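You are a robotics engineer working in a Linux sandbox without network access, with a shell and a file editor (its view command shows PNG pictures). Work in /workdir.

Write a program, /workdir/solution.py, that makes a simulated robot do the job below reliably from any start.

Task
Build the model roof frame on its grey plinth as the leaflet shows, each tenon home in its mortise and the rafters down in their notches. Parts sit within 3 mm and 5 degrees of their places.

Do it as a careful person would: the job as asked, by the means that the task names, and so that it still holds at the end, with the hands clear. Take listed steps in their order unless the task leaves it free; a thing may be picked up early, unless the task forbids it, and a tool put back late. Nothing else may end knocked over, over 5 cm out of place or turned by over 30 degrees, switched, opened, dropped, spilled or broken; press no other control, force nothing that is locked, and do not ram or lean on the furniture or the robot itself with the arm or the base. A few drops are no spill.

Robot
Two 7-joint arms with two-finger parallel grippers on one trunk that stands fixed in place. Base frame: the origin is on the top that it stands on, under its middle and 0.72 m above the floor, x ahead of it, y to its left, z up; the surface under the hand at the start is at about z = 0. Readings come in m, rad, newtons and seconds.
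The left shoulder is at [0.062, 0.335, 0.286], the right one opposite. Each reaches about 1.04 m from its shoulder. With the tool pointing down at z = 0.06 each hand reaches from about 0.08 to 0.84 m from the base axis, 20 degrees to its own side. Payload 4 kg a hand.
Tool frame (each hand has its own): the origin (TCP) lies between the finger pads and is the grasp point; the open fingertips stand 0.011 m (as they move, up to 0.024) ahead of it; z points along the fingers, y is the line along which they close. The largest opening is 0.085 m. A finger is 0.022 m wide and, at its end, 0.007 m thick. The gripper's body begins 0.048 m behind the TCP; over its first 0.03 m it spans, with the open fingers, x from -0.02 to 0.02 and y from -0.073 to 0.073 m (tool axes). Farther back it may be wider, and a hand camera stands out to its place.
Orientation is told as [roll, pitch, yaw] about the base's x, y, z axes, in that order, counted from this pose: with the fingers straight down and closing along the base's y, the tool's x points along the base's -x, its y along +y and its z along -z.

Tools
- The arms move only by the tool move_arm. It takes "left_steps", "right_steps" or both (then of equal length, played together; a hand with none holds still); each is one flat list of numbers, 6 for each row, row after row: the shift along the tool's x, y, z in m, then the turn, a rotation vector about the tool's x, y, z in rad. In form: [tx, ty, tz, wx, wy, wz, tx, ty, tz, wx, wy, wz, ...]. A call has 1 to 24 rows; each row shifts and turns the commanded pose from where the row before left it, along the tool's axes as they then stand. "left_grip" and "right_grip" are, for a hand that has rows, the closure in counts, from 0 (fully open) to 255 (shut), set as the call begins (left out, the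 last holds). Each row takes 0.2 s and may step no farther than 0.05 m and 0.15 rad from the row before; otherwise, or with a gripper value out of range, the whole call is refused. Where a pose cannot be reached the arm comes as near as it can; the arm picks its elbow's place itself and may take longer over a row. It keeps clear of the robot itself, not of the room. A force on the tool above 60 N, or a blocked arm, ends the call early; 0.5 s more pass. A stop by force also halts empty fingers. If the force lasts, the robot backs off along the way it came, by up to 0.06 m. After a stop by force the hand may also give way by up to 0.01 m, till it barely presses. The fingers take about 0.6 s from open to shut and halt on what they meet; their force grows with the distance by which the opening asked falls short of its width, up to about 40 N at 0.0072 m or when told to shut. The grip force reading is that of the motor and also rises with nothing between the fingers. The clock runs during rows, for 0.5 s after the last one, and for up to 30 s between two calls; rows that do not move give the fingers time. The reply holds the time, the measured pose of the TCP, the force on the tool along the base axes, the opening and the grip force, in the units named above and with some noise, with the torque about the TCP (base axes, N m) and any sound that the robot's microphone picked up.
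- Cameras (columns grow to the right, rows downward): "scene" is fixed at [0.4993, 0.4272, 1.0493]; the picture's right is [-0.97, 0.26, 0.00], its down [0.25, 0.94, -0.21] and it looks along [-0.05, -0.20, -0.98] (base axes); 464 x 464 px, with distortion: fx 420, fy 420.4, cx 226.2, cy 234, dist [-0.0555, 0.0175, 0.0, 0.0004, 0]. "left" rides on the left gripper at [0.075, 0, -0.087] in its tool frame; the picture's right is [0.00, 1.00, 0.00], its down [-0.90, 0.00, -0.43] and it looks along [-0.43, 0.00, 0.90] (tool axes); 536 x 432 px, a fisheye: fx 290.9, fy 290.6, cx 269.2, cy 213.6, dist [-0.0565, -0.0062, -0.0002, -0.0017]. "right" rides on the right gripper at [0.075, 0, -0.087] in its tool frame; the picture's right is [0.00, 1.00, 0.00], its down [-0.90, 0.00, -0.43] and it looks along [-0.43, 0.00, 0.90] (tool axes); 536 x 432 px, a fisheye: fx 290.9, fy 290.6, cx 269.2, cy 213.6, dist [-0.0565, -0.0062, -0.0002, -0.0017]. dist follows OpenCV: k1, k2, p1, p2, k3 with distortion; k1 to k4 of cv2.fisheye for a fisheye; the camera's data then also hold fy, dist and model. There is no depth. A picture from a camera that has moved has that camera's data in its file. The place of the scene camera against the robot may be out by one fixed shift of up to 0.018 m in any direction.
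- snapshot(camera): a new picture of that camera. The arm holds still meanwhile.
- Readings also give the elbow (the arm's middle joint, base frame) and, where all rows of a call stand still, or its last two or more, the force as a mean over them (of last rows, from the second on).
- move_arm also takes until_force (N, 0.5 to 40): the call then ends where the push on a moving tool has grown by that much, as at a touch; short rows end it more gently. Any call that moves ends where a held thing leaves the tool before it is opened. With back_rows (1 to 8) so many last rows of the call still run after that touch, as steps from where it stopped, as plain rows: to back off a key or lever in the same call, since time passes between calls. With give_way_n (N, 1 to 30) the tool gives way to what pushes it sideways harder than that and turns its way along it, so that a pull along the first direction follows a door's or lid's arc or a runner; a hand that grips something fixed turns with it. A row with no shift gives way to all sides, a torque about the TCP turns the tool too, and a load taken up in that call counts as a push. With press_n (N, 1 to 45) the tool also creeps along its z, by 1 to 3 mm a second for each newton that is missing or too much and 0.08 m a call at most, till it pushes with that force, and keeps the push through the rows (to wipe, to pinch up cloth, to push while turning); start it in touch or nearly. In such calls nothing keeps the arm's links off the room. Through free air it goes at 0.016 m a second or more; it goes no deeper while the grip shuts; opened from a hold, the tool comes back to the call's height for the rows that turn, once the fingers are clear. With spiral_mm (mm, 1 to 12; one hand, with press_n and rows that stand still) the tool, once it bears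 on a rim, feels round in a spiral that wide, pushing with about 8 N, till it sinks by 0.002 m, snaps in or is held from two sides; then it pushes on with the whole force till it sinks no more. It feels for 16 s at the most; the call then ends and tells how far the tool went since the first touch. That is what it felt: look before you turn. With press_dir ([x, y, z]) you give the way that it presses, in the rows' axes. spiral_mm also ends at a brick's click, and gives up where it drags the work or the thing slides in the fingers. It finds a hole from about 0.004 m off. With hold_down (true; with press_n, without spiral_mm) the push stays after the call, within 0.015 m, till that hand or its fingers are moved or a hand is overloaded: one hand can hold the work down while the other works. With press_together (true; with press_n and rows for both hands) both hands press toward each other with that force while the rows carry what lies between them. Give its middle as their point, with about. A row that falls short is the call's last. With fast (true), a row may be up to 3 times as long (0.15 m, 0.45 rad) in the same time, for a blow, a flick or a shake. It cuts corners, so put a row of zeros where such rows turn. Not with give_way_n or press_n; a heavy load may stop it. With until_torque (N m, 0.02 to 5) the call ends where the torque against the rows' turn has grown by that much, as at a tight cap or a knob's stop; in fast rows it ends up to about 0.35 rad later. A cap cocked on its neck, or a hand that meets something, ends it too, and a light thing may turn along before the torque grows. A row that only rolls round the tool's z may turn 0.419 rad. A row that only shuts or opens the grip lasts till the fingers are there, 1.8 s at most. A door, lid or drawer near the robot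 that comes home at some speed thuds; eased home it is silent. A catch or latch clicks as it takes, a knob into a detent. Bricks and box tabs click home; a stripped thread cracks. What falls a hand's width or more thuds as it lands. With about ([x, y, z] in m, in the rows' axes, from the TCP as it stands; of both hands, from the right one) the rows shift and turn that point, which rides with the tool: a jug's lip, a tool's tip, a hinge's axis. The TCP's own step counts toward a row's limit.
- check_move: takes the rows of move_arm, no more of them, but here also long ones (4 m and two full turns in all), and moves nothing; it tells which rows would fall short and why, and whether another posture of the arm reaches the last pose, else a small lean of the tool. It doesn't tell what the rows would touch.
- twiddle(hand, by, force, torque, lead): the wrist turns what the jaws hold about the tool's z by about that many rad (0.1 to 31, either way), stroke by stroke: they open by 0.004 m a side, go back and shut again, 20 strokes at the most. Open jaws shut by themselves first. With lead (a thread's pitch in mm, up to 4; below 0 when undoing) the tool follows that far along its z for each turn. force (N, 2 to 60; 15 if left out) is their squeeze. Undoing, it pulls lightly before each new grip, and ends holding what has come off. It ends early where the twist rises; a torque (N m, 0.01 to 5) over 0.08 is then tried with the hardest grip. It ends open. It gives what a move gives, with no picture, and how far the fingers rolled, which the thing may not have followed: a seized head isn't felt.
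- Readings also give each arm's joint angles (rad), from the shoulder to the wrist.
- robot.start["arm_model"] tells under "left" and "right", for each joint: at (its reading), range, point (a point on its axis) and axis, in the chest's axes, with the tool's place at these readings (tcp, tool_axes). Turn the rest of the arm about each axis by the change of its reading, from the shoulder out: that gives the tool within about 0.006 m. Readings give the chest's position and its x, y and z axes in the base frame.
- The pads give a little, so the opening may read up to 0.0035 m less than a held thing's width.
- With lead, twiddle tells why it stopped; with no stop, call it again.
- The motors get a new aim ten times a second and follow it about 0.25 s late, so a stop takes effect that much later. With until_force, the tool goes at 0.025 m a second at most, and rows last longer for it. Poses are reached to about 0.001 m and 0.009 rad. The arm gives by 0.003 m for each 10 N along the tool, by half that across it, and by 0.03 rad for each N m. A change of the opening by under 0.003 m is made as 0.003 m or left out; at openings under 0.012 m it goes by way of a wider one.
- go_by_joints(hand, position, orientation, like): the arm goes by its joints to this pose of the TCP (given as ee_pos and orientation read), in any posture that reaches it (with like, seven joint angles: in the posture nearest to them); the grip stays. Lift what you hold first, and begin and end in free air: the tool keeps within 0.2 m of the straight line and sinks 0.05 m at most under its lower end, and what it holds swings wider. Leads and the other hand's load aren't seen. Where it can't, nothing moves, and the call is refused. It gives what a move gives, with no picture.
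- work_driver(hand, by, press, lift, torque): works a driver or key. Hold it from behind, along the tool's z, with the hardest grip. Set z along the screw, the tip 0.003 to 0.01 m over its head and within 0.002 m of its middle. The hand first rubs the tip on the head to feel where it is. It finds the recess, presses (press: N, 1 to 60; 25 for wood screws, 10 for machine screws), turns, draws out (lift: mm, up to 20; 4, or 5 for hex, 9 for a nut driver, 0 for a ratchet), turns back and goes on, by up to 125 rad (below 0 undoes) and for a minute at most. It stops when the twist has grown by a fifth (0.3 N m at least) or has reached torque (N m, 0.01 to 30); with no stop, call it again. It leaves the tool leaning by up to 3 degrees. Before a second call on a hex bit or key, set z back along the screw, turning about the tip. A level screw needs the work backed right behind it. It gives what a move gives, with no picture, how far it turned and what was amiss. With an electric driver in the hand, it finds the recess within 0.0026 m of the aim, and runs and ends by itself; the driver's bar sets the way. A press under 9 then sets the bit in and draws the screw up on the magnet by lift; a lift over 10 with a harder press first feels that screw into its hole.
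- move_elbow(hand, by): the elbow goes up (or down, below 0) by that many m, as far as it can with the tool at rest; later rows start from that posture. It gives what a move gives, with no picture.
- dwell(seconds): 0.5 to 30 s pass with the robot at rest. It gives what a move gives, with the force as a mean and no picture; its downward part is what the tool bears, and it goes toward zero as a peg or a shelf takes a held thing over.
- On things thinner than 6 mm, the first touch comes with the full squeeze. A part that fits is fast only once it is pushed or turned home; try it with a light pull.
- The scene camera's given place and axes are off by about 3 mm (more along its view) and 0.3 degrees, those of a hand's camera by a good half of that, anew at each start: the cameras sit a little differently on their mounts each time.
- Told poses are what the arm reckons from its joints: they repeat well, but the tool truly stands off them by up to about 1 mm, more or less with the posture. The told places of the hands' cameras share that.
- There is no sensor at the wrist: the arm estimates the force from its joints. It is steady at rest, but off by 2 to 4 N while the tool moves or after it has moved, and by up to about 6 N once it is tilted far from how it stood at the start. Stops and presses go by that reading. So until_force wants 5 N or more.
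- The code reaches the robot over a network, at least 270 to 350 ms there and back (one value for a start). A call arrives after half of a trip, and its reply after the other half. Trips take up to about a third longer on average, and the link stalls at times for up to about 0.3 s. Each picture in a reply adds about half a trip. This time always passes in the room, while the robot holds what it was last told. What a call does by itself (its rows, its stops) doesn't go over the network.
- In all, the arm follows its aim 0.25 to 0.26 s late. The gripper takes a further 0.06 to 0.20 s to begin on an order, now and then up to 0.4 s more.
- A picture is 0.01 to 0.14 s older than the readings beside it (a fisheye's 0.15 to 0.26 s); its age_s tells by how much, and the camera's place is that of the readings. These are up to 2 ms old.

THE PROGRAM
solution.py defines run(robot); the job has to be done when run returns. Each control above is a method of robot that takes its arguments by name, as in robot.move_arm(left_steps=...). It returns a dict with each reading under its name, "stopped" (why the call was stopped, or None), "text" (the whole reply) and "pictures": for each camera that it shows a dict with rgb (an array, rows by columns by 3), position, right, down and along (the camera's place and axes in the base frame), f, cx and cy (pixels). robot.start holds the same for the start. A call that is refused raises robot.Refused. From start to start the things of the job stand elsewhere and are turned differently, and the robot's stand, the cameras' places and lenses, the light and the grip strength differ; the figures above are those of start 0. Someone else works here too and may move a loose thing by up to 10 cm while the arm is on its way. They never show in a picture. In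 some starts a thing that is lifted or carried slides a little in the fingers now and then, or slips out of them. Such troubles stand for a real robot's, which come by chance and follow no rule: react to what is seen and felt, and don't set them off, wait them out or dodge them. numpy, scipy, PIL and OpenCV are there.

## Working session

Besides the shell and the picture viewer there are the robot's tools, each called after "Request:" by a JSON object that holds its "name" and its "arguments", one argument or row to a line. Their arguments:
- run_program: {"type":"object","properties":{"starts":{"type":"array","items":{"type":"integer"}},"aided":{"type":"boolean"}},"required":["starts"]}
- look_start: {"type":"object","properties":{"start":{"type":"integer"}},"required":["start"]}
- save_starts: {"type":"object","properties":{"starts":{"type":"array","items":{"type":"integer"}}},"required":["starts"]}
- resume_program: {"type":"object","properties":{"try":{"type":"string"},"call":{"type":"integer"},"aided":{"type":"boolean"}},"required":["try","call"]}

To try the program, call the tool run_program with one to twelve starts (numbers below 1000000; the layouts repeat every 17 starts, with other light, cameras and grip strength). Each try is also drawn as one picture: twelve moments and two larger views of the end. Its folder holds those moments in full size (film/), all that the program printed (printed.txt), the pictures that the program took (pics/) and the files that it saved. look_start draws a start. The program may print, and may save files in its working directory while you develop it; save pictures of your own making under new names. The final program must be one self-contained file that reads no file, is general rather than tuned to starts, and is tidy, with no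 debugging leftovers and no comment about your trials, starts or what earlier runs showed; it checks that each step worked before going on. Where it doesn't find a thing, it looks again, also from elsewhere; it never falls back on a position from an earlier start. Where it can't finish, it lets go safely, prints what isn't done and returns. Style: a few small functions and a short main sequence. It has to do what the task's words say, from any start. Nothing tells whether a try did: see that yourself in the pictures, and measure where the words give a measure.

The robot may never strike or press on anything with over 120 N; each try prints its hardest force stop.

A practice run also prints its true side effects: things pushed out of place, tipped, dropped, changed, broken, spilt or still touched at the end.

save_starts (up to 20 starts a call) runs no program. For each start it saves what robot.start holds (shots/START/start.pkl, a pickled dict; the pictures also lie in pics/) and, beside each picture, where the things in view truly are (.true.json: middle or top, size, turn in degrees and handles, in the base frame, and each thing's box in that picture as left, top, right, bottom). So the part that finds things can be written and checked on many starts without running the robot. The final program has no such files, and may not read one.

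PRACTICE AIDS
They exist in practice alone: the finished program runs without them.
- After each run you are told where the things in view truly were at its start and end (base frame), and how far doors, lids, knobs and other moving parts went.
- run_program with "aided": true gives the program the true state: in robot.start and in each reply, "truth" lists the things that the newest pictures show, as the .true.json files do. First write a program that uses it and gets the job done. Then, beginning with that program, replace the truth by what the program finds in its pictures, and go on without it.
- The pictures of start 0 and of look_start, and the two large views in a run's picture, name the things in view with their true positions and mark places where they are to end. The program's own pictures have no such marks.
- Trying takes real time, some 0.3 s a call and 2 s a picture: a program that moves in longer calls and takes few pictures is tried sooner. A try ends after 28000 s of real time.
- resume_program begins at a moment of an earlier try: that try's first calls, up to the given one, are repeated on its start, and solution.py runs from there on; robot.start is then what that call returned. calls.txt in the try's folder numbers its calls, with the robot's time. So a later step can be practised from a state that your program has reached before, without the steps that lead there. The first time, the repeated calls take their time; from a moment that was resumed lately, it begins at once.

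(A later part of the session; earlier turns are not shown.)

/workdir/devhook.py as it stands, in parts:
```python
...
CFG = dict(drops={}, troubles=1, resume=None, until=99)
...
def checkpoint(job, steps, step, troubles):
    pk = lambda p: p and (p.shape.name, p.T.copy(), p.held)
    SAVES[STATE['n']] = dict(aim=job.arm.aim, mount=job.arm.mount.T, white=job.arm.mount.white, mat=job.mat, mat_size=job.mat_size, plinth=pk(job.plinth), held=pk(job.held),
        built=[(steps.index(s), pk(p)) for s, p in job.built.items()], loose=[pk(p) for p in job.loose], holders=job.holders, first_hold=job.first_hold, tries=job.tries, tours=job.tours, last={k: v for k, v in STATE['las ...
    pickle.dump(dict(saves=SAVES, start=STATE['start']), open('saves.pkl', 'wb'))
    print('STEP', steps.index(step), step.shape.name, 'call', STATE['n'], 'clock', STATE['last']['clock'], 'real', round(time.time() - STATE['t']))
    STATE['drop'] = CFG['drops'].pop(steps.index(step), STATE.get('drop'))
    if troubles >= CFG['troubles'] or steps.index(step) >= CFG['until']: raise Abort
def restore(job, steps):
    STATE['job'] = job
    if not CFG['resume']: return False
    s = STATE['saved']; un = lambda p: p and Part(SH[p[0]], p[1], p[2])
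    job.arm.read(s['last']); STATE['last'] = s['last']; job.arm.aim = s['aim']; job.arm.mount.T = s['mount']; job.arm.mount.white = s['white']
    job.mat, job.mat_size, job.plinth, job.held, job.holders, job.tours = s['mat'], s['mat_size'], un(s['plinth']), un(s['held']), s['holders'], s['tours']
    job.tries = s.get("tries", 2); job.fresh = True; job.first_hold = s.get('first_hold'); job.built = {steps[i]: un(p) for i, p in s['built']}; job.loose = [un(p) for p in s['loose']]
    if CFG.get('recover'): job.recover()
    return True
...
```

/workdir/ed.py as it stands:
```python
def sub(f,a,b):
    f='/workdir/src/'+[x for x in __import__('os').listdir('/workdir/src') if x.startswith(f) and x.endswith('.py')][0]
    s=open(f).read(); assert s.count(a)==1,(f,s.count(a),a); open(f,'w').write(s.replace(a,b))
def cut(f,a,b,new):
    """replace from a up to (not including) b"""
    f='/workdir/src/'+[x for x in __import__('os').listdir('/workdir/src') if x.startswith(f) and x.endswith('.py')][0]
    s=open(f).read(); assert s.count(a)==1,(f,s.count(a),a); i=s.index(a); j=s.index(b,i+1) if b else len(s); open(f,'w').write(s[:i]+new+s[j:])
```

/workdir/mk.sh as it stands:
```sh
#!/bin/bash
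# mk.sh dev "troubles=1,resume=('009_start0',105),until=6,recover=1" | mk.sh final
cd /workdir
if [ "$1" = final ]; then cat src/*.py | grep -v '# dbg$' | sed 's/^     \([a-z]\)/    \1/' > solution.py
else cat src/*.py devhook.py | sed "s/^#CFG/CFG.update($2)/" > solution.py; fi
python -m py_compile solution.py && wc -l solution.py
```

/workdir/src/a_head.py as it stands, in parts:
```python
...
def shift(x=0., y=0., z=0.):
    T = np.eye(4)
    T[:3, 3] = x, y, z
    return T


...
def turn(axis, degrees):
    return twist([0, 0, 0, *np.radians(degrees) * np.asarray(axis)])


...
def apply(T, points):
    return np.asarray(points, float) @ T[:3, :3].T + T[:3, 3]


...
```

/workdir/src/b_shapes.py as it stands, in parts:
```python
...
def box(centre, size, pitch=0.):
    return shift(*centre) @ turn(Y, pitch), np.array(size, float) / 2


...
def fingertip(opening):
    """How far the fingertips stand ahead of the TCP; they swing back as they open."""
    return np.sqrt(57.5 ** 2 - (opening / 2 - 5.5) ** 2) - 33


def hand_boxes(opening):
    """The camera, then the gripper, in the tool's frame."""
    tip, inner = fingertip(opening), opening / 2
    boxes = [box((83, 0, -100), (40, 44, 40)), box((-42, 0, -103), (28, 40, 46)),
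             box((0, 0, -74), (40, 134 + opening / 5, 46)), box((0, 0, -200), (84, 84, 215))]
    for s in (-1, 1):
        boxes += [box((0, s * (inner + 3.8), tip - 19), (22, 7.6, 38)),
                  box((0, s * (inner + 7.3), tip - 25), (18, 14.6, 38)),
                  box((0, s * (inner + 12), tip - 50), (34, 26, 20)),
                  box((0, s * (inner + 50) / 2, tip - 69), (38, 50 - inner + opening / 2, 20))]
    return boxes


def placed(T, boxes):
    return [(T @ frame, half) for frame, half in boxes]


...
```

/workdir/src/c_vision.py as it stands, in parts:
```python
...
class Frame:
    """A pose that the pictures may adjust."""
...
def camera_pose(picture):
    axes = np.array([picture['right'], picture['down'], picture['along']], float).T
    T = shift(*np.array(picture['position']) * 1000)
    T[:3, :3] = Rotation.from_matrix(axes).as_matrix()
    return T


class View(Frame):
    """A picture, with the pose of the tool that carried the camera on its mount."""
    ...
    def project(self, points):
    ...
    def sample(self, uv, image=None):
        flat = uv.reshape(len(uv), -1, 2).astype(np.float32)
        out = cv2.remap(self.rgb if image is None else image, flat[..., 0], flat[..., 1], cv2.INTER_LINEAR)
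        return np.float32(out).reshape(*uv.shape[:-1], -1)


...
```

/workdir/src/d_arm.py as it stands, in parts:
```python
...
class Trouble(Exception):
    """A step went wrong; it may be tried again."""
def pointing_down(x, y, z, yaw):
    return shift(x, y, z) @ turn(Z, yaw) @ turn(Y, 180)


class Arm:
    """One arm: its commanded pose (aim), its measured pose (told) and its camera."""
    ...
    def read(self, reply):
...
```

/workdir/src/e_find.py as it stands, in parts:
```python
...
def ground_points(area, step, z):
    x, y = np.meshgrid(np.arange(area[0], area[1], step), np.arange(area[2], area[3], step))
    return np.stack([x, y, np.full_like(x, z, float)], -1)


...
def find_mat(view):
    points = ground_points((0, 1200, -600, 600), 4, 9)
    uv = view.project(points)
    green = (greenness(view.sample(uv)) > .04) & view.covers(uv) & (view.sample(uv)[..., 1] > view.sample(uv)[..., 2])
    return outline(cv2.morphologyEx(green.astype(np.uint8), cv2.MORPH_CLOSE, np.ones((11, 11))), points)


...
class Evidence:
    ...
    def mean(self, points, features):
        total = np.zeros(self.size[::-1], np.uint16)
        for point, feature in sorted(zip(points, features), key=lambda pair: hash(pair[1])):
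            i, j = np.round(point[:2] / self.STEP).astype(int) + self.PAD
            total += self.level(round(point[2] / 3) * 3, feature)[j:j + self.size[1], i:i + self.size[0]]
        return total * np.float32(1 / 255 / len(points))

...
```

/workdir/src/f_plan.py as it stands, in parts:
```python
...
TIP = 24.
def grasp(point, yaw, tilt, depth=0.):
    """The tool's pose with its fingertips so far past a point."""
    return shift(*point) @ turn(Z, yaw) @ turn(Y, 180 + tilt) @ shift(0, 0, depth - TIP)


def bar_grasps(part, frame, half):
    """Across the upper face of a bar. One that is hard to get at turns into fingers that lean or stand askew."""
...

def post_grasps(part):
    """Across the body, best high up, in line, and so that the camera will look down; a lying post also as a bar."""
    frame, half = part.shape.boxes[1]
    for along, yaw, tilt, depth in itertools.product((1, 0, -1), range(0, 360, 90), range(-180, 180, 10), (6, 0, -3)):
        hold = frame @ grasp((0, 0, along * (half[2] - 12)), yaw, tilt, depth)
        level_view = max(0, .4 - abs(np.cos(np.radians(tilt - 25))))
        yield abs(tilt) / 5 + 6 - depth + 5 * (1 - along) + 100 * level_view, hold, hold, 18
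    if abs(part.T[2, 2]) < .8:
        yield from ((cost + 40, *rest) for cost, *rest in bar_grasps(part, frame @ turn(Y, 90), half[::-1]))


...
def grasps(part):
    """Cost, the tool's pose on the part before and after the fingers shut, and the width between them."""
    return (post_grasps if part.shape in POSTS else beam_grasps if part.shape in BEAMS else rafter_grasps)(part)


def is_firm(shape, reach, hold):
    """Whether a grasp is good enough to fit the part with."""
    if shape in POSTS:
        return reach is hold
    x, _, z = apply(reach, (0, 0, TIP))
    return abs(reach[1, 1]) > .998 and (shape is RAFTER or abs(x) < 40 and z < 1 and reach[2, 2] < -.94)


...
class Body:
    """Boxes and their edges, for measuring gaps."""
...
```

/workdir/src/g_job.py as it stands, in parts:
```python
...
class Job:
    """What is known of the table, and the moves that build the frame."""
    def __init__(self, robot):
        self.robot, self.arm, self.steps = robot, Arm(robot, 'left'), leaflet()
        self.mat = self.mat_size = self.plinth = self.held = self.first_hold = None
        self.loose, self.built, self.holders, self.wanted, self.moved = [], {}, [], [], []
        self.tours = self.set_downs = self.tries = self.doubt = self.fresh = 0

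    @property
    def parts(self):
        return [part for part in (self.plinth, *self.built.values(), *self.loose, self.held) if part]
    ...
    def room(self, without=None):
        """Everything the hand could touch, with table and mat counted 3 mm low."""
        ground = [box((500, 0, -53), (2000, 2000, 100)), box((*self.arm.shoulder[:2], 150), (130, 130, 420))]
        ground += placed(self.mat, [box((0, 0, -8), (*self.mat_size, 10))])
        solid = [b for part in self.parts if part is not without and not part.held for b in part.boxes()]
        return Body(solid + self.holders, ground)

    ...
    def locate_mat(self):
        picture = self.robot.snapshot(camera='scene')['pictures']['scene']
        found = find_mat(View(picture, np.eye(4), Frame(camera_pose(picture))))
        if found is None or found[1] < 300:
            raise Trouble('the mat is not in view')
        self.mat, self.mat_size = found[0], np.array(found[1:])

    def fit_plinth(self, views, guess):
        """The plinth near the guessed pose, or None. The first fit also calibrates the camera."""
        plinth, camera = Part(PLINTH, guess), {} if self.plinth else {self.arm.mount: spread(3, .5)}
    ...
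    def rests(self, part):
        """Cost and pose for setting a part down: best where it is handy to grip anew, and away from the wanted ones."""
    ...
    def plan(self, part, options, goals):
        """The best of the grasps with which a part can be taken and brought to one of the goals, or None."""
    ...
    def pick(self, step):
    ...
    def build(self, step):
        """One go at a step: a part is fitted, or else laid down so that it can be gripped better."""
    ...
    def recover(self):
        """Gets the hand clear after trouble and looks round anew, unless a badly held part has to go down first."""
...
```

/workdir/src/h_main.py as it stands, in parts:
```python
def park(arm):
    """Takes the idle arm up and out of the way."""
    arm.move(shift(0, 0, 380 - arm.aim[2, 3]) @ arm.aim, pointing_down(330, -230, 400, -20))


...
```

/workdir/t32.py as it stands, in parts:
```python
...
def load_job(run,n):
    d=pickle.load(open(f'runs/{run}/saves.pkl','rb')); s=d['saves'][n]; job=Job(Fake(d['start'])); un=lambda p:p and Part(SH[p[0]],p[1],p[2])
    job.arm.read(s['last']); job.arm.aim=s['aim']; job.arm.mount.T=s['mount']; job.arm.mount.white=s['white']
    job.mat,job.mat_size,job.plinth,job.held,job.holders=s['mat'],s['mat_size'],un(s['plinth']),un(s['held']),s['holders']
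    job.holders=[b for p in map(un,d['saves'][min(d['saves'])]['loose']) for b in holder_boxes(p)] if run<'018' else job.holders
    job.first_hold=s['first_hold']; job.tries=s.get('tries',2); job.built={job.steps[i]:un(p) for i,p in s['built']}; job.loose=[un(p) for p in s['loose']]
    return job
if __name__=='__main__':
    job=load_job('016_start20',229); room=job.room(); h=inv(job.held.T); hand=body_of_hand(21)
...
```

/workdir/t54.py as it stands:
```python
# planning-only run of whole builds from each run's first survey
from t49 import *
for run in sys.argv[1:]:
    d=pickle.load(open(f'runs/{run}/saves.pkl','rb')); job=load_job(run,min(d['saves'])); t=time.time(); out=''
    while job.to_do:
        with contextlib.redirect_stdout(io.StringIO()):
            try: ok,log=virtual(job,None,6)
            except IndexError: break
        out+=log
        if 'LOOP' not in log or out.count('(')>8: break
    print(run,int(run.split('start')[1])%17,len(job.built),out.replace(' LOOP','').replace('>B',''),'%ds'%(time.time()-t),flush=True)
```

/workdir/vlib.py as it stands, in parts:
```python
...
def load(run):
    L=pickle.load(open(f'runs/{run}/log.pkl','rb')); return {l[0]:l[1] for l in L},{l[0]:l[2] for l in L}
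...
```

View /workdir/v.png

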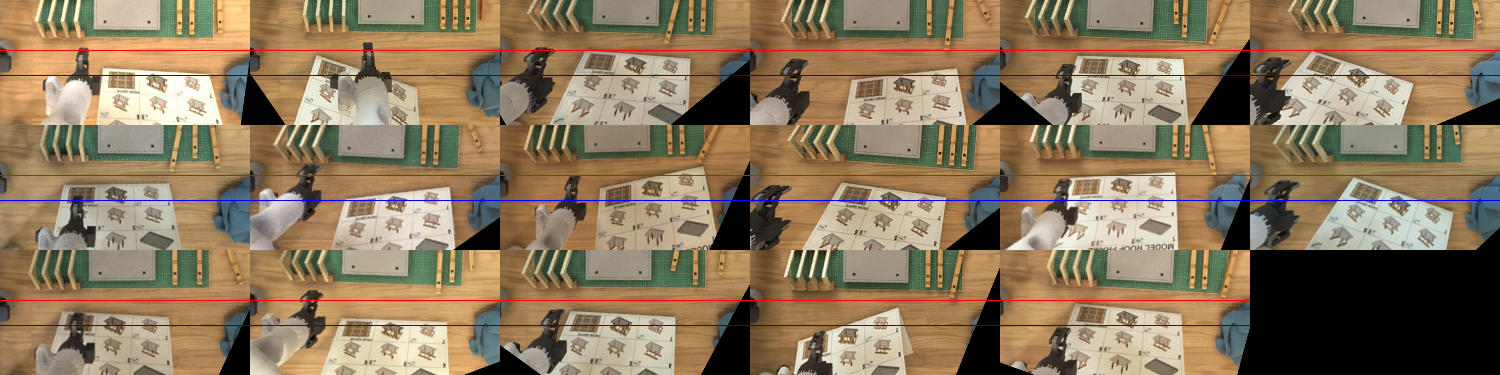

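```bash
cd /workdir && grep -n -B1 -A22 "^def find_mat" src/e_find.py | cut -d- -f2-; grep -n -A8 "^def ground_points" src/*.py | cut -d- -f3-; grep -n -A8 "    def sample" src/c_vision.py | cut -d- -f2-; grep -n -A14 "^def distance" src/*.py | cut -d- -f3-
```

```text
38:def find_mat(view):
    points = ground_points((0, 1200, -600, 600), 4, 9)
    uv = view.project(points)
    green = (greenness(view.sample(uv)) > .04) & view.covers(uv) & (view.sample(uv)[..., 1] > view.sample(uv)[..., 2])
    return outline(cv2.morphologyEx(green.astype(np.uint8), cv2.MORPH_CLOSE, np.ones((11, 11))), points)


def find_plinth(views, mat):
    """The plinth's rough pose: the large grey patch on the mat."""
    points = apply(mat, ground_points((-340, 340, -150, 150), 2, 22))
    votes = seen = 0
    for view in views:
        uv = view.project(points)
        rgb = view.sample(uv)
        valid = view.covers(uv) & (rgb.max(-1) > 70)
        votes = votes + valid * (rgb.min(-1) > .65 * rgb.max(-1)) * (greenness(rgb) < .03)
        seen = seen + valid
    grey = cv2.morphologyEx((votes > .5 * seen).astype(np.uint8), cv2.MORPH_OPEN, np.ones((5, 5)))
    return outline(grey, points)


class TopView:
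    """A picture redrawn as if it looked straight down, kept in small number types to spare memory."""
src/e_find.py:6:def ground_points(area, step, z):
    x, y = np.meshgrid(np.arange(area[0], area[1], step), np.arange(area[2], area[3], step))
    return np.stack([x, y, np.full_like(x, z, float)], -1)


def greenness(rgb):
    return (rgb[..., 1] - rgb[..., 0]) / (rgb.sum(-1) + 30)


65:    def sample(self, uv, image=None):
        flat = uv.reshape(len(uv), -1, 2).astype(np.float32)
        out = cv2.remap(self.rgb if image is None else image, flat[..., 0], flat[..., 1], cv2.INTER_LINEAR)
        return np.float32(out).reshape(*uv.shape[:-1], -1)


def image_lines(view, points, tangents):
    """Where edge points fall in a picture, and the directions along and across the edge there."""
    uv = view.project(points)
src/e_find.py:319:def distance(points, boxes):
    """Each point's least distance to the boxes; below zero inside."""
    frames, halves = (np.array(a, np.float32) for a in zip(*boxes))
    out = abs(frames[:, :3, :3].transpose(0, 2, 1) @ (np.float32(points.T) - frames[:, :3, 3:])) - halves[..., None]
    return (np.sqrt((np.maximum(out, 0) ** 2).sum(1)) + np.minimum(out.max(1), 0)).min(0)


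def overlaps(part, others):
    return (distance(apply(part.T, part.shape.core), [b for other in others for b in other.boxes()]) < 4.5).mean() > .35


def settle(views, shape, T, others):
    """The best fit near the pose T, also over a beam's four faces or over both kinds of upright post."""
    starts = [Part(shape, shift(x, y) @ T) for x, y in ((0, 0), (5, 0), (-5, 0), (0, 5), (0, -5))]
    if shape in BEAMS:
```

```bash
cd /workdir && python - <<'E'
from ed import *
sub('e',"def find_plinth(views, mat):",'''def find_leaflet(view, mat, width):
    """Slabs that cover the leaflet, which leans back from where the wood ends to the right of the mat."""
    slabs = []
    for x in range(-360, 361, 60):
        strip = ground_points((x - 30, x + 30, -width / 2 - 250, -width / 2 - 40), 5, 0)
        red, _, blue = view.sample(view.project(apply(mat, strip))).T
        paper = strip[((blue > .75 * red) & (red > blue - 30)).mean(0) > .6, 0, 1]
        if len(paper):
            slabs += placed(mat @ shift(x, paper.max() + 20) @ turn(X, 30), [box((0, -60, 140), (140, 120, 360))])
    return slabs


def find_plinth(views, mat):''')
sub('g',"""        found = find_mat(View(picture, np.eye(4), Frame(camera_pose(picture))))
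""","""        view = View(picture, np.eye(4), Frame(camera_pose(picture)))
        found = find_mat(view)
""")
sub('g',"""        self.mat, self.mat_size = found[0], np.array(found[1:])
""","""        self.mat, self.mat_size = found[0], np.array(found[1:])
        self.scenery += placed(self.mat, [box((0, 0, -8), (*self.mat_size, 10))])
        self.scenery += find_leaflet(view, self.mat, self.mat_size[1])
""")
cut('g',"        ground = [box((500, 0, -53)","        solid = [b for part","")
sub('g',"Body(solid + self.holders, ground)","Body(solid + self.holders, self.scenery)")
sub('g',"""        self.tours = self.set_downs = self.tries = self.doubt = self.fresh = 0
""","""        self.tours = self.set_downs = self.tries = self.doubt = self.fresh = 0
        table, behind = box((500, 0, -53), (2000, 2000, 100)), box((-200, 0, 200), (480, 1000, 400))
        self.scenery = [table, behind, box((*self.arm.shoulder[:2], 150), (130, 130, 420))]
""")
sub('b',"box((0, 0, -200), (84, 84, 215))","box((0, 0, -225), (84, 84, 265))")
sub('h',"pointing_down(330, -230, 400, -20)","pointing_down(300, -580, 420, -100)")
s=open('devhook.py').read()
s=s.replace("holders=job.holders, first","holders=job.holders, scenery=job.scenery, first").replace("    job.tries = s.get(","    job.scenery = s.get('scenery') or job.scenery + placed(job.mat, [box((0, 0, -8), (*job.mat_size, 10))])\n    job.tries = s.get(")
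open('devhook.py','w').write(s)
s=open('t32.py').read()
s=s.replace("    return job\n","""    import json; f=sorted(glob.glob(f'runs/{run}/pics/*scene.json')); p=json.load(open(f[-1])) if f else d['start']['pictures']['scene']
    if f: p['rgb']=cv2.imread(f[-1][:-4]+'png')[...,::-1]
    job.scenery+=placed(job.mat,[box((0,0,-8),(*job.mat_size,10))])+find_leaflet(View(p,np.eye(4),Frame(camera_pose(p))),job.mat,job.mat_size[1])
    return job
""",1)
open('t32.py','w').write(s)
E
cat > t61.py <<'E'
from dev import *
import json
tiles=[]
for f in sorted(glob.glob('runs/02[6-9]*/pics/003_scene.json')):
    p=json.load(open(f)); p['rgb']=cv2.imread(f[:-4]+'png')[...,::-1]; v=View(p,np.eye(4),Frame(camera_pose(p)))
    g=np.stack(np.meshgrid(np.arange(0,1000,4.),np.arange(200,-300,-4.),[0]),-1)[:,:,0]; uv=v.project(g).astype(np.float32)
    im=cv2.remap(v.rgb,uv[...,0],uv[...,1],cv2.INTER_LINEAR); m=find_mat(v)
    for F,h in find_leaflet(v,m[0],m[2]):
        a,b=[(int(q[0]/4),int((200-q[1])/4)) for q in apply(F,[(-70,60,-140),(70,60,-140)])]; cv2.line(im,a,b,(255,0,0),1)
    tiles.append(im)
tiles=(tiles+[tiles[0]*0]*6)[:36]
cv2.imwrite('v.png',np.vstack([np.hstack(tiles[k:k+6]) for k in range(0,36,6)])[...,::-1])
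E
python t61.py
```

```text
(no output)
```

View /workdir/v.png

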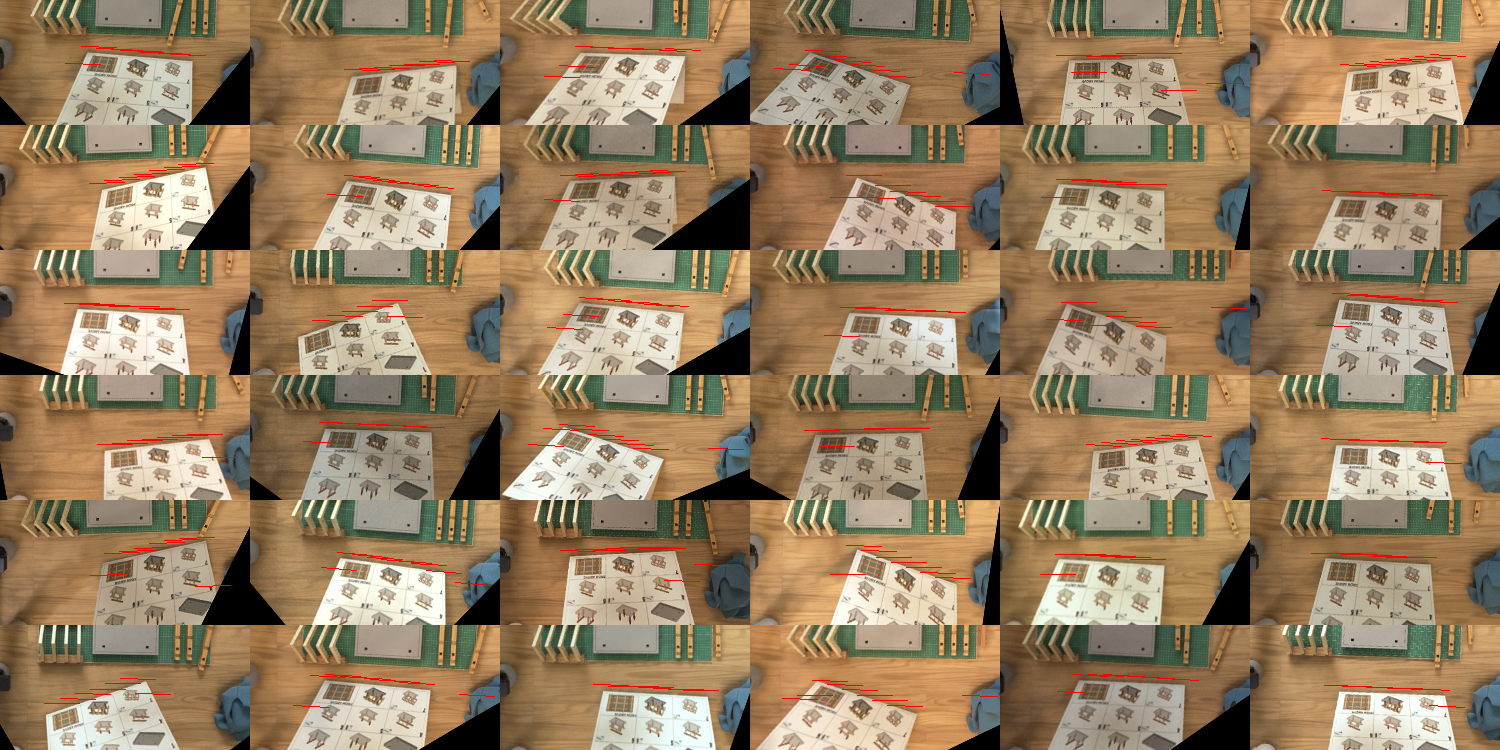

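```bash
cd /workdir && python - <<'E'
from dev import *
import json
o=[]
for f in sorted(glob.glob('runs/02[6-9]*/pics/003_scene.json')):
    p=json.load(open(f)); p['rgb']=cv2.imread(f[:-4]+'png')[...,::-1]; v=View(p,np.eye(4),Frame(camera_pose(p))); m=find_mat(v)
    r,_,b=v.sample(v.project(apply(m[0],ground_points((-300,300,-m[2]/2-45,-m[2]/2-25),5,0)))).T; w=np.percentile(b/r,[50,95])
    r,_,b=v.sample(v.project(ground_points((450,600,-200,-120),5,0))).T; o.append([*w,*np.percentile(b/(r+1e-3),[50,75])])
o=np.array(o); print(o.min(0),o.max(0),(o[:,3]-o[:,0]).min(),(o[:,1]-o[:,0]).max())
E
```

```text
[0.43 0.46 0.75 0.76] [0.55 0.57 0.94 0.97] 0.27221792936325073 0.04009085297584536
```

```bash
cd /workdir && python - <<'E'
from ed import *
sub('e',"((blue > .75 * red) & (red > blue - 30)).mean(0) > .6","(blue > .68 * red).mean(0) > .5")
E
cut -c1-150 o54.txt; export OMP_NUM_THREADS=1 OPENBLAS_NUM_THREADS=1; R=$(awk '{print $1}' o54.txt); (python t54.py $(echo $R | tr ' ' '\n' | awk 'NR%2') > o54a.txt 2>&1 &); python t54.py $(echo $R | tr ' ' '\n' | awk '!(NR%2)') 036_start58 036_start56 036_start61 > o54b.txt 2>&1; sleep 20; echo; cat o54a.txt o54b.txt | cut -c1-150
```

```text
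016_start35 1 15  l l l l t t>(729,261,t90) t>(584,334,t0) t n n>(551,323,t0) n s s n>(752,334,t0) n r r r r 19s
016_start20 3 15  l l l l t t n n>(493,316,t0) n s s n>(671,318,t0) n r r r r 10s
018_start21 4 15  l l l l t>(465,294,t0) t t n n s s n>(650,299,t0) n r r r r 12s
013_start22 5 15  l l l l t t n n>(584,311,t0) n s s n>(612,326,t0) n r r r r 9s
018_start23 6 15  l l l l t>(442,332,t0) t t n n s s n>(671,327,t0) n r r r r 9s
017_start24 7 15  l l l l t t n n s s n>(685,190,t0) n r r r r 7s
017_start25 8 15  l l l l t t n n s s n>(687,246,t0) n r r r r 7s
013_start26 9 15  l l l l t t n n>(570,301,t0) n s s n>(553,318,t0) n r r r r 9s
024_start44 10 15  l l l l t t n n s s n>(690,326,t0) n r r r r 6s
016_start28 11 15  l l l l t t>(433,316,t0) t n n s s n r r r r 9s
014_start29 12 15  l l l l t>(447,312,t0) t t>(404,321,t0) t n n s s n>(700,206,t0) n r r r r 18s
014_start30 13 15  l l l l t t n n s s n>(517,327,t0) n r r r r 9s
016_start31 14 15  l l l l t t n n s s n>(727,192,t0) n r r r r 8s
023_start49 15 15  l l l l t t n n s s n>(674,56,t0) n r r r r 7s
014_start33 16 15  l l l l t t n n>(618,294,t0) n s s n>(543,317,t0) n r r r r 10s
024_start53 2 15  l l l l t t n n s s n>(482,336,t0) n r r r r 6s

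016_start35 1 15  l l l l t t>(729,261,t90) t>(558,333,t0) t n n>(554,327,t0) n s s n>(737,320,t0) n r r r r 23s
018_start21 4 15  l l l l t>(465,294,t0) t t n n s s n>(720,215,t0) n r r r r 14s
018_start23 6 15  l l l l t>(442,332,t0) t t n n s s n>(523,322,t0) n r r r r 11s
017_start25 8 15  l l l l t t n n s s n>(687,246,t0) n r r r r 8s
024_start44 10 15  l l l l t t n n s s n>(737,209,t0) n r r r r 7s
014_start29 12 15  l l l l t>(447,312,t0) t t>(410,322,t0) t n n s s n>(722,203,t0) n r r r r 23s
016_start31 14 15  l l l l t t n n s s n>(727,192,t0) n r r r r 10s
014_start33 16 15  l l l l t t n n>(592,286,t0) n s s n>(580,315,t0) n r r r r 12s
016_start20 3 15  l l l l t t n n>(493,316,t0) n s s n>(736,212,t0) n r r r r 12s
013_start22 5 15  l l l l t t n n>(549,316,t0) n s s n>(581,327,t0) n r r r r 11s
017_start24 7 15  l l l l t t n n s s n>(721,184,t0) n r r r r 8s
013_start26 9 15  l l l l t t n n>(570,301,t0) n s s n>(590,315,t0) n r r r r 11s
016_start28 11 15  l l l l t t>(514,302,t0) t n n s s n r r r r 10s
014_start30 13 15  l l l l t t n n s s n>(643,329,t0) n r r r r 11s
023_start49 15 15  l l l l t t n n s s n>(697,289,t0) n r r r r 8s
024_start53 2 15  l l l l t t n n s s n>(680,317,t0) n r r r r 7s
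036_start58 7 15  l l l l t t n n s s n>(699,175,t0) n r r r r 7s
036_start56 5 15  l l l l t t n n>(580,312,t0) n s s n>(733,309,t0) n r r r r 11s
036_start61 10 15  l l l l t t n n s s n>(705,192,t0) n r r r r 7s
```

```bash
cd /workdir && export OMP_NUM_THREADS=1 OPENBLAS_NUM_THREADS=1; cp -r src src_bak30; (nohup python t49.py lstnr 0 2 > o62a.txt 2>&1 &) ; (nohup python t49.py lstnr 1 2 > o62b.txt 2>&1 &); cat o49a.txt o49b.txt o49t.txt | awk '{print $1,$2}' | sort | uniq -c | paste -s; grep -h ^FAIL o49a.txt o49b.txt o49t.txt | cut -c1-140; python - <<'E'
import pickle
D=pickle.load(open('drops.pkl','rb')); print(len(D),[(i,'llllttnnssnrrrr'[i%15]) for i,d in enumerate(D) if d[3][2,3]<-20])
E
grep -l drops.pkl t*.py
```

```text
      4 FAIL l	      3 FAIL s	      1 FAIL t	     73 OK l	     60 OK n	     80 OK r	     31 OK s	     39 OK t
FAIL s 144 step 9 at [360 200  18] rel [-149   21] t89  r>(536,300,t0) STUCK 110s
FAIL s 218 step 8 at [414 246  18] rel [-146   54] t90  s>B r>(613,311,t0) STUCK 163s
FAIL l 272 step 2 at [338 188  18] rel [-154    9] t90  l>B r>(659,169,t0) STUCK 140s
FAIL l 1 step 1 at [459 274  18] rel [-51  96] t90  l>B l>B t>(581,315,t0) STUCK 154s
FAIL s 69 step 9 at [479 213  40] rel [-84   9] t89  r>(643,329,t0) s!>(764,161,t89) n!>(800,216,t0) t!>(727,166,t0) *s>(763,283,t90) t>B n>
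FAIL l 107 step 2 at [411 224  18] rel [-151   18] t90  l>B r>(615,309,t0) t>(726,206,t0) STUCK 227s
FAIL l 135 step 0 at [460 269  18] rel [-36 103] t90  l>B l>B l>B t>(654,140,t0) t>(596,303,t0) STUCK 183s
FAIL t 215 step 5 at [400 195  17] rel [-157    2] t179  r>(533,319,t0) *t>(725,248,t180) *t>(721,164,t180) *t>(725,248,t180) *t>(721,164,t1
300 [(38, 's'), (39, 's'), (83, 's'), (189, 's'), (196, 'l'), (203, 's'), (241, 'l'), (271, 'l'), (278, 's')]
t48.py
t49.py
```

```bash
cd /workdir && grep -n -A14 "^def post(" src/b_shapes.py | cut -d- -f2-; grep -n "^LONG\|^SHORT\|^TIE\|^PURLIN\|^PLINTH" src/b_shapes.py; grep -n -A4 "^def fingertip" src/b_shapes.py | cut -d- -f2-
```

```text
96:PLINTH = Shape('plinth', slab(256, 168, -22, 0) + rims(SOCKETS, 0, 1), [box((0, 0, -11), (256, 168, 22))])
97:LONG = post_shape('long post', 10, 70, 31)
98:SHORT = post_shape('short post', 12, 52, 12)
99:TIE, PURLIN, RAFTER = tie_shape(), purlin_shape(), rafter_shape()
103:def fingertip(opening):
    """How far the fingertips stand ahead of the TCP; they swing back as they open."""
    return np.sqrt(57.5 ** 2 - (opening / 2 - 5.5) ** 2) - 33
```

```bash
cd /workdir && grep -n -A14 "^def post_shape" src/b_shapes.py | cut -d- -f2-; python -c "
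import numpy as np
for o in (70,75.5,76,81.5,82,85): print(o,np.sqrt(57.5 ** 2 - (o / 2 - 5.5) ** 2) - 33)"
```

```text
62:def post_shape(name, foot, body, head):
    levels = np.cumsum([0, foot, body, head]) - (foot + body + head) / 2
    pieces = list(zip((10, 18, 10), levels, levels[1:]))
    edges = [e for w, a, b in pieces for e in slab(w, w, a, b)
             if w == 18 or not (e[0][2] == e[1][2] and e[0][2] in levels[1:3])]
    return Shape(name, edges, [box((0, 0, (a + b) / 2), (w, w, b - a)) for w, a, b in pieces])


def tie_shape():
    edges = slab(150, 18, -8, 8) + rims([(-55, 0), (0, 0), (55, 0)], 8, 1) + rims([(-55, 0), (55, 0)], -8, -1)
    return Shape('tie beam', edges, [box((0, 0, 0), (150, 18, 16))])


def purlin_shape(notch=13.2, floor=2.):
    cuts = [x + s * notch / 2 for x in NOTCHES for s in (-1, 1)]
70 16.355850717012267
75.5 14.604490334421186
76 14.434164902525687
81.5 12.42782737485912
82 12.232731511594565
85 11.014202253363628
```

```bash
cd /workdir && python - <<'E'
from ed import *
sub('f','''def post_grasps(part):
    """Across the body, best high up, in line, and so that the camera will look down; a lying post also as a bar."""
''','''def shoulder_grasps(frame, length):
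    """Lengthwise, with the fingertips on the tenons: for a post with no room at its sides."""
    for roll, yaw in itertools.product(range(0, 360, 15), (90, 270)):
        tenon = 5 * abs(turn(X, roll)[2, :3]).sum()
        hold = frame @ turn(X, roll) @ grasp((0, 0, tenon), yaw, 0, TIP - fingertip(length))
        yield 40, hold, hold, length


def post_grasps(part):
    """Across the body, best high up, in line, and so that the camera will look down; a lying post in more ways."""
''')
sub('f',"""        yield from ((cost + 40, *rest) for cost, *rest in bar_grasps(part, frame @ turn(Y, 90), half[::-1]))
""","""        bar = frame @ turn(Y, 90)
        for cost, *rest in (*bar_grasps(part, bar, half[::-1]), *shoulder_grasps(bar, 2 * half[2])):
            yield cost + 40, *rest
""")
sub('f',"""        return reach is hold
    x, _, z""","""        return reach is hold and abs(hold[2, 1]) < .5
    x, _, z""")
s=open('devhook.py').read()
s+='''
def shoulders(robot):
    job = Job(robot); steps = job.steps; restore(job, steps); park(Arm(robot, 'right')); job.recover(); plain = job.choose
    for step in (steps[0], steps[8]):
        job.choose = plain; job.pick(step); job.tries = 0; job.build(step)
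        for lean in (0, 15, 30, 45):
            def choose(step):
                part = next(p for p in job.loose if p.shape is step.shape and abs(p.T[2, 2]) < .5)
                options = [o for o in grasps(part) if o[3] > 50 and o[1] is o[2] and abs(np.degrees(np.arccos(min(1, -(part.T @ o[1])[2, 2]))) - lean) < 7]
                choice = job.plan(part, options, job.rests(part))
                if not choice: raise Trouble('none at lean %d' % lean)
                return part, choice
            job.choose = choose
            try: job.build(step)
            except Trouble as t:
                print('Trouble', lean, t)
                if 'none' not in str(t): job.recover()
if CFG.get('shoulders'): _run = shoulders
'''
open('devhook.py','w').write(s)
E
sleep 500; cat o62a.txt o62b.txt | wc -l; ./mk.sh dev "shoulders=1"
```

```text
79
1779 solution.py
```

Request:
{"name": "run_program", "arguments": {
  "starts": [58,56]
}}

```text
start 58: the program ran to its end; ended at 404 s after 133 calls; force stops 0; side effects: none; picture: runs/039_start58/film.png
truly, at the start (base frame, m): model plinth middle [0.491, 0.164, 0.02], turned 177.0 degrees; long model post middle [0.291, 0.276, 0.067], turned 177.0 degrees; long model post middle [0.243, 0.279, 0.067], turned 177.0 degrees; long model post middle [0.195, 0.281, 0.067], turned 177.0 degrees; long model post middle [0.294, 0.324, 0.067], turned 177.0 degrees; model tie beam middle [0.588, 0.296, 0.017], turned -93.0 degrees; short model post middle [0.246, 0.326, 0.048], turned 177.0 degrees; model tie beam middle [0.406, 0.306, 0.017], turned -93.0 degrees; short model post middle [0.198, 0.329, 0.048], turned 177.0 degrees; notched model beam middle [0.697, 0.178, 0.017], turned -93.0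 degrees; notched model beam middle [0.745, 0.176, 0.017], turned -93.0 degrees; notched model beam middle [0.867, 0.216, 0.014], turned 112.0 degrees; model rafter pair middle [0.307, 0.146, 0.067], turned 177.0 degrees; model rafter pair middle [0.261, 0.148, 0.067], turned 177.0 degrees; model rafter pair middle [0.215, 0.151, 0.067], turned 177.0 degrees; model rafter pair middle [0.17, 0.153, 0.067], turned 177.0 degrees
truly, at the end (base frame, m): model plinth middle [0.491, 0.164, 0.02], turned 177.0 degrees; long model post middle [0.404, 0.164, 0.04], turned 57.0 degrees; long model post middle [0.243, 0.279, 0.067], turned 177.0 degrees; model tie beam middle [0.588, 0.296, 0.017], turned -93.0 degrees; model tie beam middle [0.406, 0.306, 0.017], turned -93.0 degrees; notched model beam middle [0.697, 0.178, 0.017], turned -93.0 degrees; notched model beam middle [0.745, 0.176, 0.017], turned -93.0 degrees; notched model beam middle [0.867, 0.216, 0.014], turned 112.0 degrees; model rafter pair middle [0.307, 0.146, 0.067], turned 177.0 degrees; model rafter pair middle [0.261, 0.148, 0.067], turned 177.0 degrees; model rafter pair middle [0.215, 0.151, 0.067], turned 177.0 degrees; model rafter pair middle [0.17, 0.153, 0.067], turned 177.0 degrees; green cutting board middle [0.492, 0.189, 0.016], turned 177.0 degrees; leaflet middle [0.596, -0.169, 0.133], turned -173.0 degrees
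solution.py:1770: RuntimeWarning: invalid value encountered in arccos
  options = [o for o in grasps(part) if o[3] > 50 and o[1] is o[2] and abs(np.degrees(np.arccos(min(1, -(part.T @ o[1])[2, 2]))) - lean) < 7]
Trouble 15 the long post is not where it was seen
Trouble 45 none at lean 45

real 937 cpu 446 calls 133 pics 47

start 56: the program ran to its end; ended at 261 s after 94 calls; force stops 0; side effects: none; picture: runs/039_start56/film.png
truly, at the start (base frame, m): model plinth middle [0.557, 0.184, 0.02], turned 177.0 degrees; long model post middle [0.358, 0.296, 0.067], turned 177.0 degrees; long model post middle [0.31, 0.298, 0.067], turned 177.0 degrees; long model post middle [0.262, 0.3, 0.067], turned 177.0 degrees; long model post middle [0.36, 0.344, 0.067], turned 177.0 degrees; model tie beam middle [0.654, 0.317, 0.017], turned -93.0 degrees; short model post middle [0.312, 0.346, 0.048], turned 177.0 degrees; model tie beam middle [0.472, 0.326, 0.017], turned -93.0 degrees; short model post middle [0.264, 0.348, 0.048], turned 177.0 degrees; notched model beam middle [0.763, 0.199, 0.017], turned -93.0 degrees; notched model beam middle [0.811, 0.197, 0.017], turned -93.0 degrees; notched model beam middle [0.887, 0.236, 0.017], turned 103.0 degrees; model rafter pair middle [0.374, 0.166, 0.067], turned 177.0 degrees; model rafter pair middle [0.328, 0.168, 0.067], turned 177.0 degrees; model rafter pair middle [0.282, 0.17, 0.067], turned 177.0 degrees; model rafter pair middle [0.236, 0.173, 0.067], turned 177.0 degrees
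truly, at the end (base frame, m): model plinth middle [0.557, 0.184, 0.02], turned 177.0 degrees; long model post middle [0.719, 0.183, 0.018], turned 177.0 degrees; long model post middle [0.31, 0.298, 0.067], turned 177.0 degrees; long model post middle [0.262, 0.3, 0.067], turned 177.0 degrees; long model post middle [0.36, 0.344, 0.067], turned 177.0 degrees; model tie beam middle [0.654, 0.317, 0.017], turned -93.0 degrees; short model post middle [0.312, 0.346, 0.048], turned 177.0 degrees; model tie beam middle [0.472, 0.326, 0.017], turned -93.0 degrees; short model post middle [0.264, 0.348, 0.048], turned 177.0 degrees; notched model beam middle [0.763, 0.199, 0.017], turned -93.0 degrees; notched model beam middle [0.811, 0.197, 0.017], turned -93.0 degrees; notched model beam middle [0.887, 0.236, 0.017], turned 103.0 degrees; model rafter pair middle [0.374, 0.166, 0.067], turned 177.0 degrees; model rafter pair middle [0.328, 0.168, 0.067], turned 177.0 degrees; model rafter pair middle [0.282, 0.17, 0.067], turned 177.0 degrees; model rafter pair middle [0.236, 0.173, 0.067], turned 177.0 degrees
Trouble 30 the long post is not where it was seen
Trouble 45 none at lean 45

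real 537 cpu 187 calls 94 pics 30
```

```bash
cd /workdir && cp keep_final3.py solution.py; for s in 58 56; do echo == $s; grep -v "elbow\|lies\|way up" runs/039_start$s/debug.txt | sed 's/  */ /g' | cut -c1-125; done; cat o62a.txt o62b.txt | wc -l
```

```text
== 58
 seated long post 0.19 [ 0.48 -1.29 0.94 -1.89 0.43 0.07]
 seated long post 0.16 [0.28 0.29 0.9 0.22 0.13 0.27]
 seated long post 0.12 [ 0.2 -1.65 0.51 -2.23 -0.42 0.11]
 seated long post 0.14 [ 0.51 0.28 0.63 0.17 -1.33 0.33]
survey 20 0 r0.83(307,145,66,t0) r0.81(261,148,67,t0) r0.73(215,151,67,t0) l0.71(195,281,66,t0) n0.86(697,178,17,t1) n0.77(74
survey 38 0 r0.83(307,145,66,t0) r0.81(261,148,67,t0) r0.73(215,151,67,t0) l0.71(195,281,66,t0) n0.86(697,178,17,t1) n0.77(74
 pick [291.3 276.1 67.8] [-0.2 -0.1 -4.3] cost 2.0 [ 3.1 -0. 30.2] [ 0. -10. 180.] 18 5.5
 hover 0.65 [ 0.42 0. 0.09 -0.01 0.02 0.47]
 gripped 18.0 [ 0.39 0.24 0.17 -0.07 -0.01 -0.09] [-1.2 0.4 -1.2]
 feel 46 [0.75 0.66 0.66 0.75] [ 1.07 -0.17 -0.96 0.17 -0.17 -0.11]
 rest 98.2 [525.9 159.8 59.1] [ -0.1 -64.9 -137.9] hold [ 4. 0.2 31.2] [ -0.2 -10.2 -179.9]
 down [-1.27 0.36 -0. 0.04 -0.3 0.01] [-2.2 -0.2 -0.8]
 pick [531.4 164.7 40. ] [-138. -90. 0.] cost 80.0 [ 21.4 0. -10.5] [-90. -0. -90.] 70 12
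 hover 0.86 [-0.42 0.65 -5.32 0.28 -0.1 -0.23]
 pick [527.9 160.7 39.6] [112.8 -89.8 109.5] cost 80.0 [ 21.4 0. -10.5] [-90. -0. -90.] 70 12
 hover 0.82 [-0.43 -0.17 0.48 0.15 -0.06 -0.18]
 gripped 70.0 [-0.28 0.29 1.15 -0.16 0. 0.08] [-2.4 1. 3. ]
 rest 60.1 [515.3 156.9 40.1] [ -31.6 -89.9 -106.5] hold [ 22.7 0.1 -10.5] [-90.2 0.3 -89.9]
 feel 66 [0.68 0.64 0.64 0.65] [ 0.64 0.08 -0.9 0.12 -0.37 0.09]
 down [-1.43 -0.63 0.29 0.23 0.07 -0.33] [-1.5 0. -0.8]
 pick [515.3 156.9 40. ] [-138. -90. 0.] cost 80.0 [ 21.7 -5.8 -10.5] [ -90. 0. -105.] 70 12
 hover 0.69 [-0.44 0.79 -0.35 -0.18 -0.03 -0.06]
Trouble 15 the long post is not where it was seen
 seated long post 0.11 [ 0.24 -0.23 1.07 -0.44 -1.1 0.09]
 seated long post 0.07 [ 0.57 -0.03 0.03 -0.47 -0.09 0.24]
 seated long post 0.09 [-0.04 -0.03 0.53 0.77 0.42 0.05]
 seated long post 0.14 [ 0.16 0.17 0.56 0.91 -0.49 -0.04]
survey 90 0 r0.81(307,145,67,t0) r0.81(261,148,67,t0) r0.74(215,150,67,t0) l0.84(515,155,40,t90) n0.86(697,178,17,t0) n0.78(7
 seated long post 0.12 [-0.39 -0.82 0.24 -0.52 -0.36 -0.16]
 seated long post 0.08 [ 0.27 0.08 -0.05 0.01 -0.68 -0.19]
 seated long post 0.19 [ 1.09 -1. 0.61 -2.63 -0.89 -0.07]
 seated long post 0.13 [-0.34 -0.82 0.28 -0.09 0.29 0.14]
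survey 107 0 r0.81(307,145,67,t0) r0.81(261,148,67,t0) r0.74(215,150,67,t0) l0.84(515,155,40,t90) n0.86(697,178,17,t0) n0.78(
 pick [515.7 156. 40. ] [ 87. -89.2 134.5] cost 80.0 [ 20.1 11.6 -10.5] [-90. -0. -60.] 70 12
 hover 0.71 [ 0.31 0.21 -0.39 0.53 -0.17 -0.07]
 gripped 70.0 [-0.29 -0.17 0.5 0.38 -0.06 0.03] [-1.6 -0.2 0.8]
 rest 52.3 [511.9 163.7 40.1] [ -7.1 -89.9 -131. ] hold [ 20.5 12.6 -10.3] [-89.9 -0.2 -60. ]
 down [ 0.24 -0.27 -0.01 -0.16 -0.25 0.06] [-2.4 0.3 2.9]
Trouble 45 none at lean 45
 pick [511.9 163.7 40.1] [-138. -90. 0.] cost 18.0 [20.8 0. 24.5] [ 0. 60. 0.] 18 12
 hover 0.86 [ 0.05 0.21 0.62 -0.86 0.01 0.07]
 gripped 18.0 [ 0.48 0.19 0.07 0.1 -0.08 0.13] [-1.3 0.4 -1.5]
 feel 128 [0.68 0.63 0.63 0.68] [ 1.09 -0.36 -0.27 -0.06 -0.16 -0.18]
 rest 70.3 [404.1 164.6 40. ] [ 37.9 -89.9 -131. ] hold [20.8 -0.4 25.2] [ 0.4 59.9 0.4]
 down [-0.2 0.17 -0.13 -0.1 -0.19 0.11] [-1.6 0. 3.7]
Traceback (most recent call last):
 File "solution.py", line 1736, in run
 try: _run(spy)
 ~~~~^^^^^
 File "solution.py", line 1775, in shoulders
 try: job.build(step)
 ~~~~~~~~~^^^^^^
 File "solution.py", line 1593, in build
 self.pick(step)
 ~~~~~~~~~^^^^^^
 File "solution.py", line 1491, in pick
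 part, reach, hold, width = self.approach(step)
 ~~~~~~~~~~~~~^^^^^^
 File "solution.py", line 1477, in approach
 part, (_, reach, hold, width, slack) = self.choose(step)
 ~~~~~~~~~~~^^^^^^
 File "solution.py", line 1769, in choose
 part = next(p for p in job.loose if p.shape is step.shape and abs(p.T[2, 2]) < .5)
StopIteration

== 56
 seated long post 0.18 [ 0.35 -0.29 0.57 -0.73 -0.87 -0.8 ]
 seated long post 0.16 [ 0.12 0.53 1.31 0.76 0.68 -0.17]
 seated long post 0.12 [ 0.23 -0.36 0.14 0.27 -0.05 -0.13]
 seated long post 0.14 [ 0.27 0.49 0.27 -0.24 -1.11 -0.57]
survey 20 0 r0.84(373,165,67,t0) r0.79(327,167,67,t0) r0.76(281,170,67,t0) r0.74(234,172,67,t0) l0.79(261,300,68,t1) l0.78(35
 pick [357.1 295.5 68.4] [-0.1 0. -3.4] cost 0.0 [ 0. -0. 30.5] [ 0. -0. 180.] 18 5.5
 hover 0.80 [ 0.14 -0.2 -0.25 0.31 0.09 0.52]
 gripped 18.0 [0.48 0.02 0.23 0.11 0.02 0.12] [ 0.9 -0.1 0.1]
 rest 89.9 [566.5 183.2 59. ] [-64.9 0.1 -2.9] hold [ 0.1 0.3 30.5] [ 0.1 -0.2 -180. ]
 down [ 0.04 0.21 -0.48 -0.45 -0.19 0.01] [2.1 0.4 1.4]
 pick [566.8 190.5 39.9] [-90. 0. -2.9] cost 80.0 [ 0. -21.4 -10.5] [ -90. 0. -180.] 70 12
 hover 0.91 [ 0.6 0.12 -1.23 -0.13 2.44 -0.16]
 gripped 70.0 [-0.65 0.4 0.32 0.16 -0.07 0.08] [ 1.7 1.3 -0.1]
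 feel 42 [0.64 0.6 0.6 0.63] [-0.86 -0.35 -0.66 0.2 0.4 0.08]
 rest 67.8 [571.7 185.6 40. ] [-90. 0.1 -47.9] hold [ -0.2 -22.3 -10.2] [-90.2 -0.1 179.5]
 down [ 0.74 0.02 -0.09 0.02 0.28 -0.23] [0.9 0.9 2.1]
 pick [571.7 185.6 40. ] [-90. 0. -47.9] cost 80.0 [ 5.8 -21.7 -10.5] [ -90. 0. -165.] 70 12
 hover 0.85 [ 0.62 0.65 0.1 -0.15 0.08 -0.3 ]
 gripped 70.0 [-0.24 -0.29 0.06 -0.24 -0.09 0.1 ] [ 1.2 -0.3 1.8]
 feel 55 [0.66 0.59 0.59 0.58] [ 0.97 -0.14 -0.78 0.35 -0.36 -0.16]
 rest 46.7 [549.6 185. 40. ] [-90. 0.1 -47.9] hold [ 7.2 -22.2 -10.4] [ -90.3 0.2 -164.7]
 down [ 0.26 0.5 -0.06 -0.05 -0.16 -0.14] [1.2 2.9 2.2]
 pick [549.5 185. 40. ] [-90. 0. -47.9] cost 80.0 [ 11.6 -20.1 -10.5] [ -90. 0. -150.] 70 12
 hover 0.75 [ 0.92 0.61 -0.17 -0.11 0.15 -0.17]
Trouble 30 the long post is not where it was seen
 seated long post 0.15 [-0.03 0.25 -0.63 0.44 0.02 0.18]
 seated long post 0.12 [ 0.41 0.08 -0.68 -0.43 -0.2 0. ]
 seated long post 0.18 [-0.12 -0.46 0.19 -1.69 0.53 -0.62]
 seated long post 0.19 [ 0.18 0.41 0.18 0.57 -0.73 0.66]
survey 81 0 r0.83(373,165,67,t0) r0.82(327,167,67,t0) r0.73(281,170,67,t0) l0.92(550,183,40,t90) l0.81(261,300,68,t1) l0.78(3
Trouble 45 none at lean 45
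 pick [551. 183.9 40.5] [-89.9 -0.4 -48.1] cost 20.0 [ -0. -22.6 20.7] [ 0. 70. -90.] 18 12
 hover 0.90 [ 0.37 0.27 -0.08 -0.07 0.05 0.12]
 gripped 18.0 [-0.44 -0.45 0.21 0. 0.15 -0.19] [ 0.7 1. -0.5]
 feel 89 [0.6 0.6 0.6 0.56] [-0.33 -0.28 -0.11 -0.2 0.21 -0.24]
 rest 50.3 [718.2 183.8 18. ] [-90. 0. -2.9] hold [ -0.3 -22.8 20.9] [ 0.9 70.1 -89.3]
 down [-0.29 0.24 -0.06 0.28 0.05 -0.16] [2.5 1.3 1.6]
Traceback (most recent call last):
 File "solution.py", line 1736, in run
 try: _run(spy)
 ~~~~^^^^^
 File "solution.py", line 1775, in shoulders
 try: job.build(step)
 ~~~~~~~~~^^^^^^
 File "solution.py", line 1593, in build
 self.pick(step)
 ~~~~~~~~~^^^^^^
 File "solution.py", line 1491, in pick
 part, reach, hold, width = self.approach(step)
 ~~~~~~~~~~~~~^^^^^^
 File "solution.py", line 1477, in approach
 part, (_, reach, hold, width, slack) = self.choose(step)
 ~~~~~~~~~~~^^^^^^
 File "solution.py", line 1769, in choose
 part = next(p for p in job.loose if p.shape is step.shape and abs(p.T[2, 2]) < .5)
StopIteration

121
```

```bash
cd /workdir && pkill -f t49.py; grep -h ^FAIL o62?.txt | cut -c1-150; export OMP_NUM_THREADS=1 OPENBLAS_NUM_THREADS=1; (nohup python t49.py lstnr 0 2 > o63a.txt 2>&1 &) ; (nohup python t49.py lstnr 1 2 > o63b.txt 2>&1 &); sleep 5; while pgrep -f "t49.py lstnr" >/dev/null; do sleep 10; done; cat o63?.txt | wc -l; grep -h -v ^OK o63?.txt | cut -c1-170
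```

```text
FAIL l 123 step 3 at [113 264   9] rel [-379   84] t90  s>(656,234,t90) r>(439,73,t0) r>(636,71,t0) s>(752,115,t90) STUCK 176s
FAIL l 1 step 1 at [459 274  18] rel [-51  96] t90  l>B l>B t>(581,315,t0) r>(481,72,t0) r>(792,152,t0) STUCK 221s
Still running in the background as job /tmp/bash_jobs.1000/50899f15eac8 (pid 5621).
```

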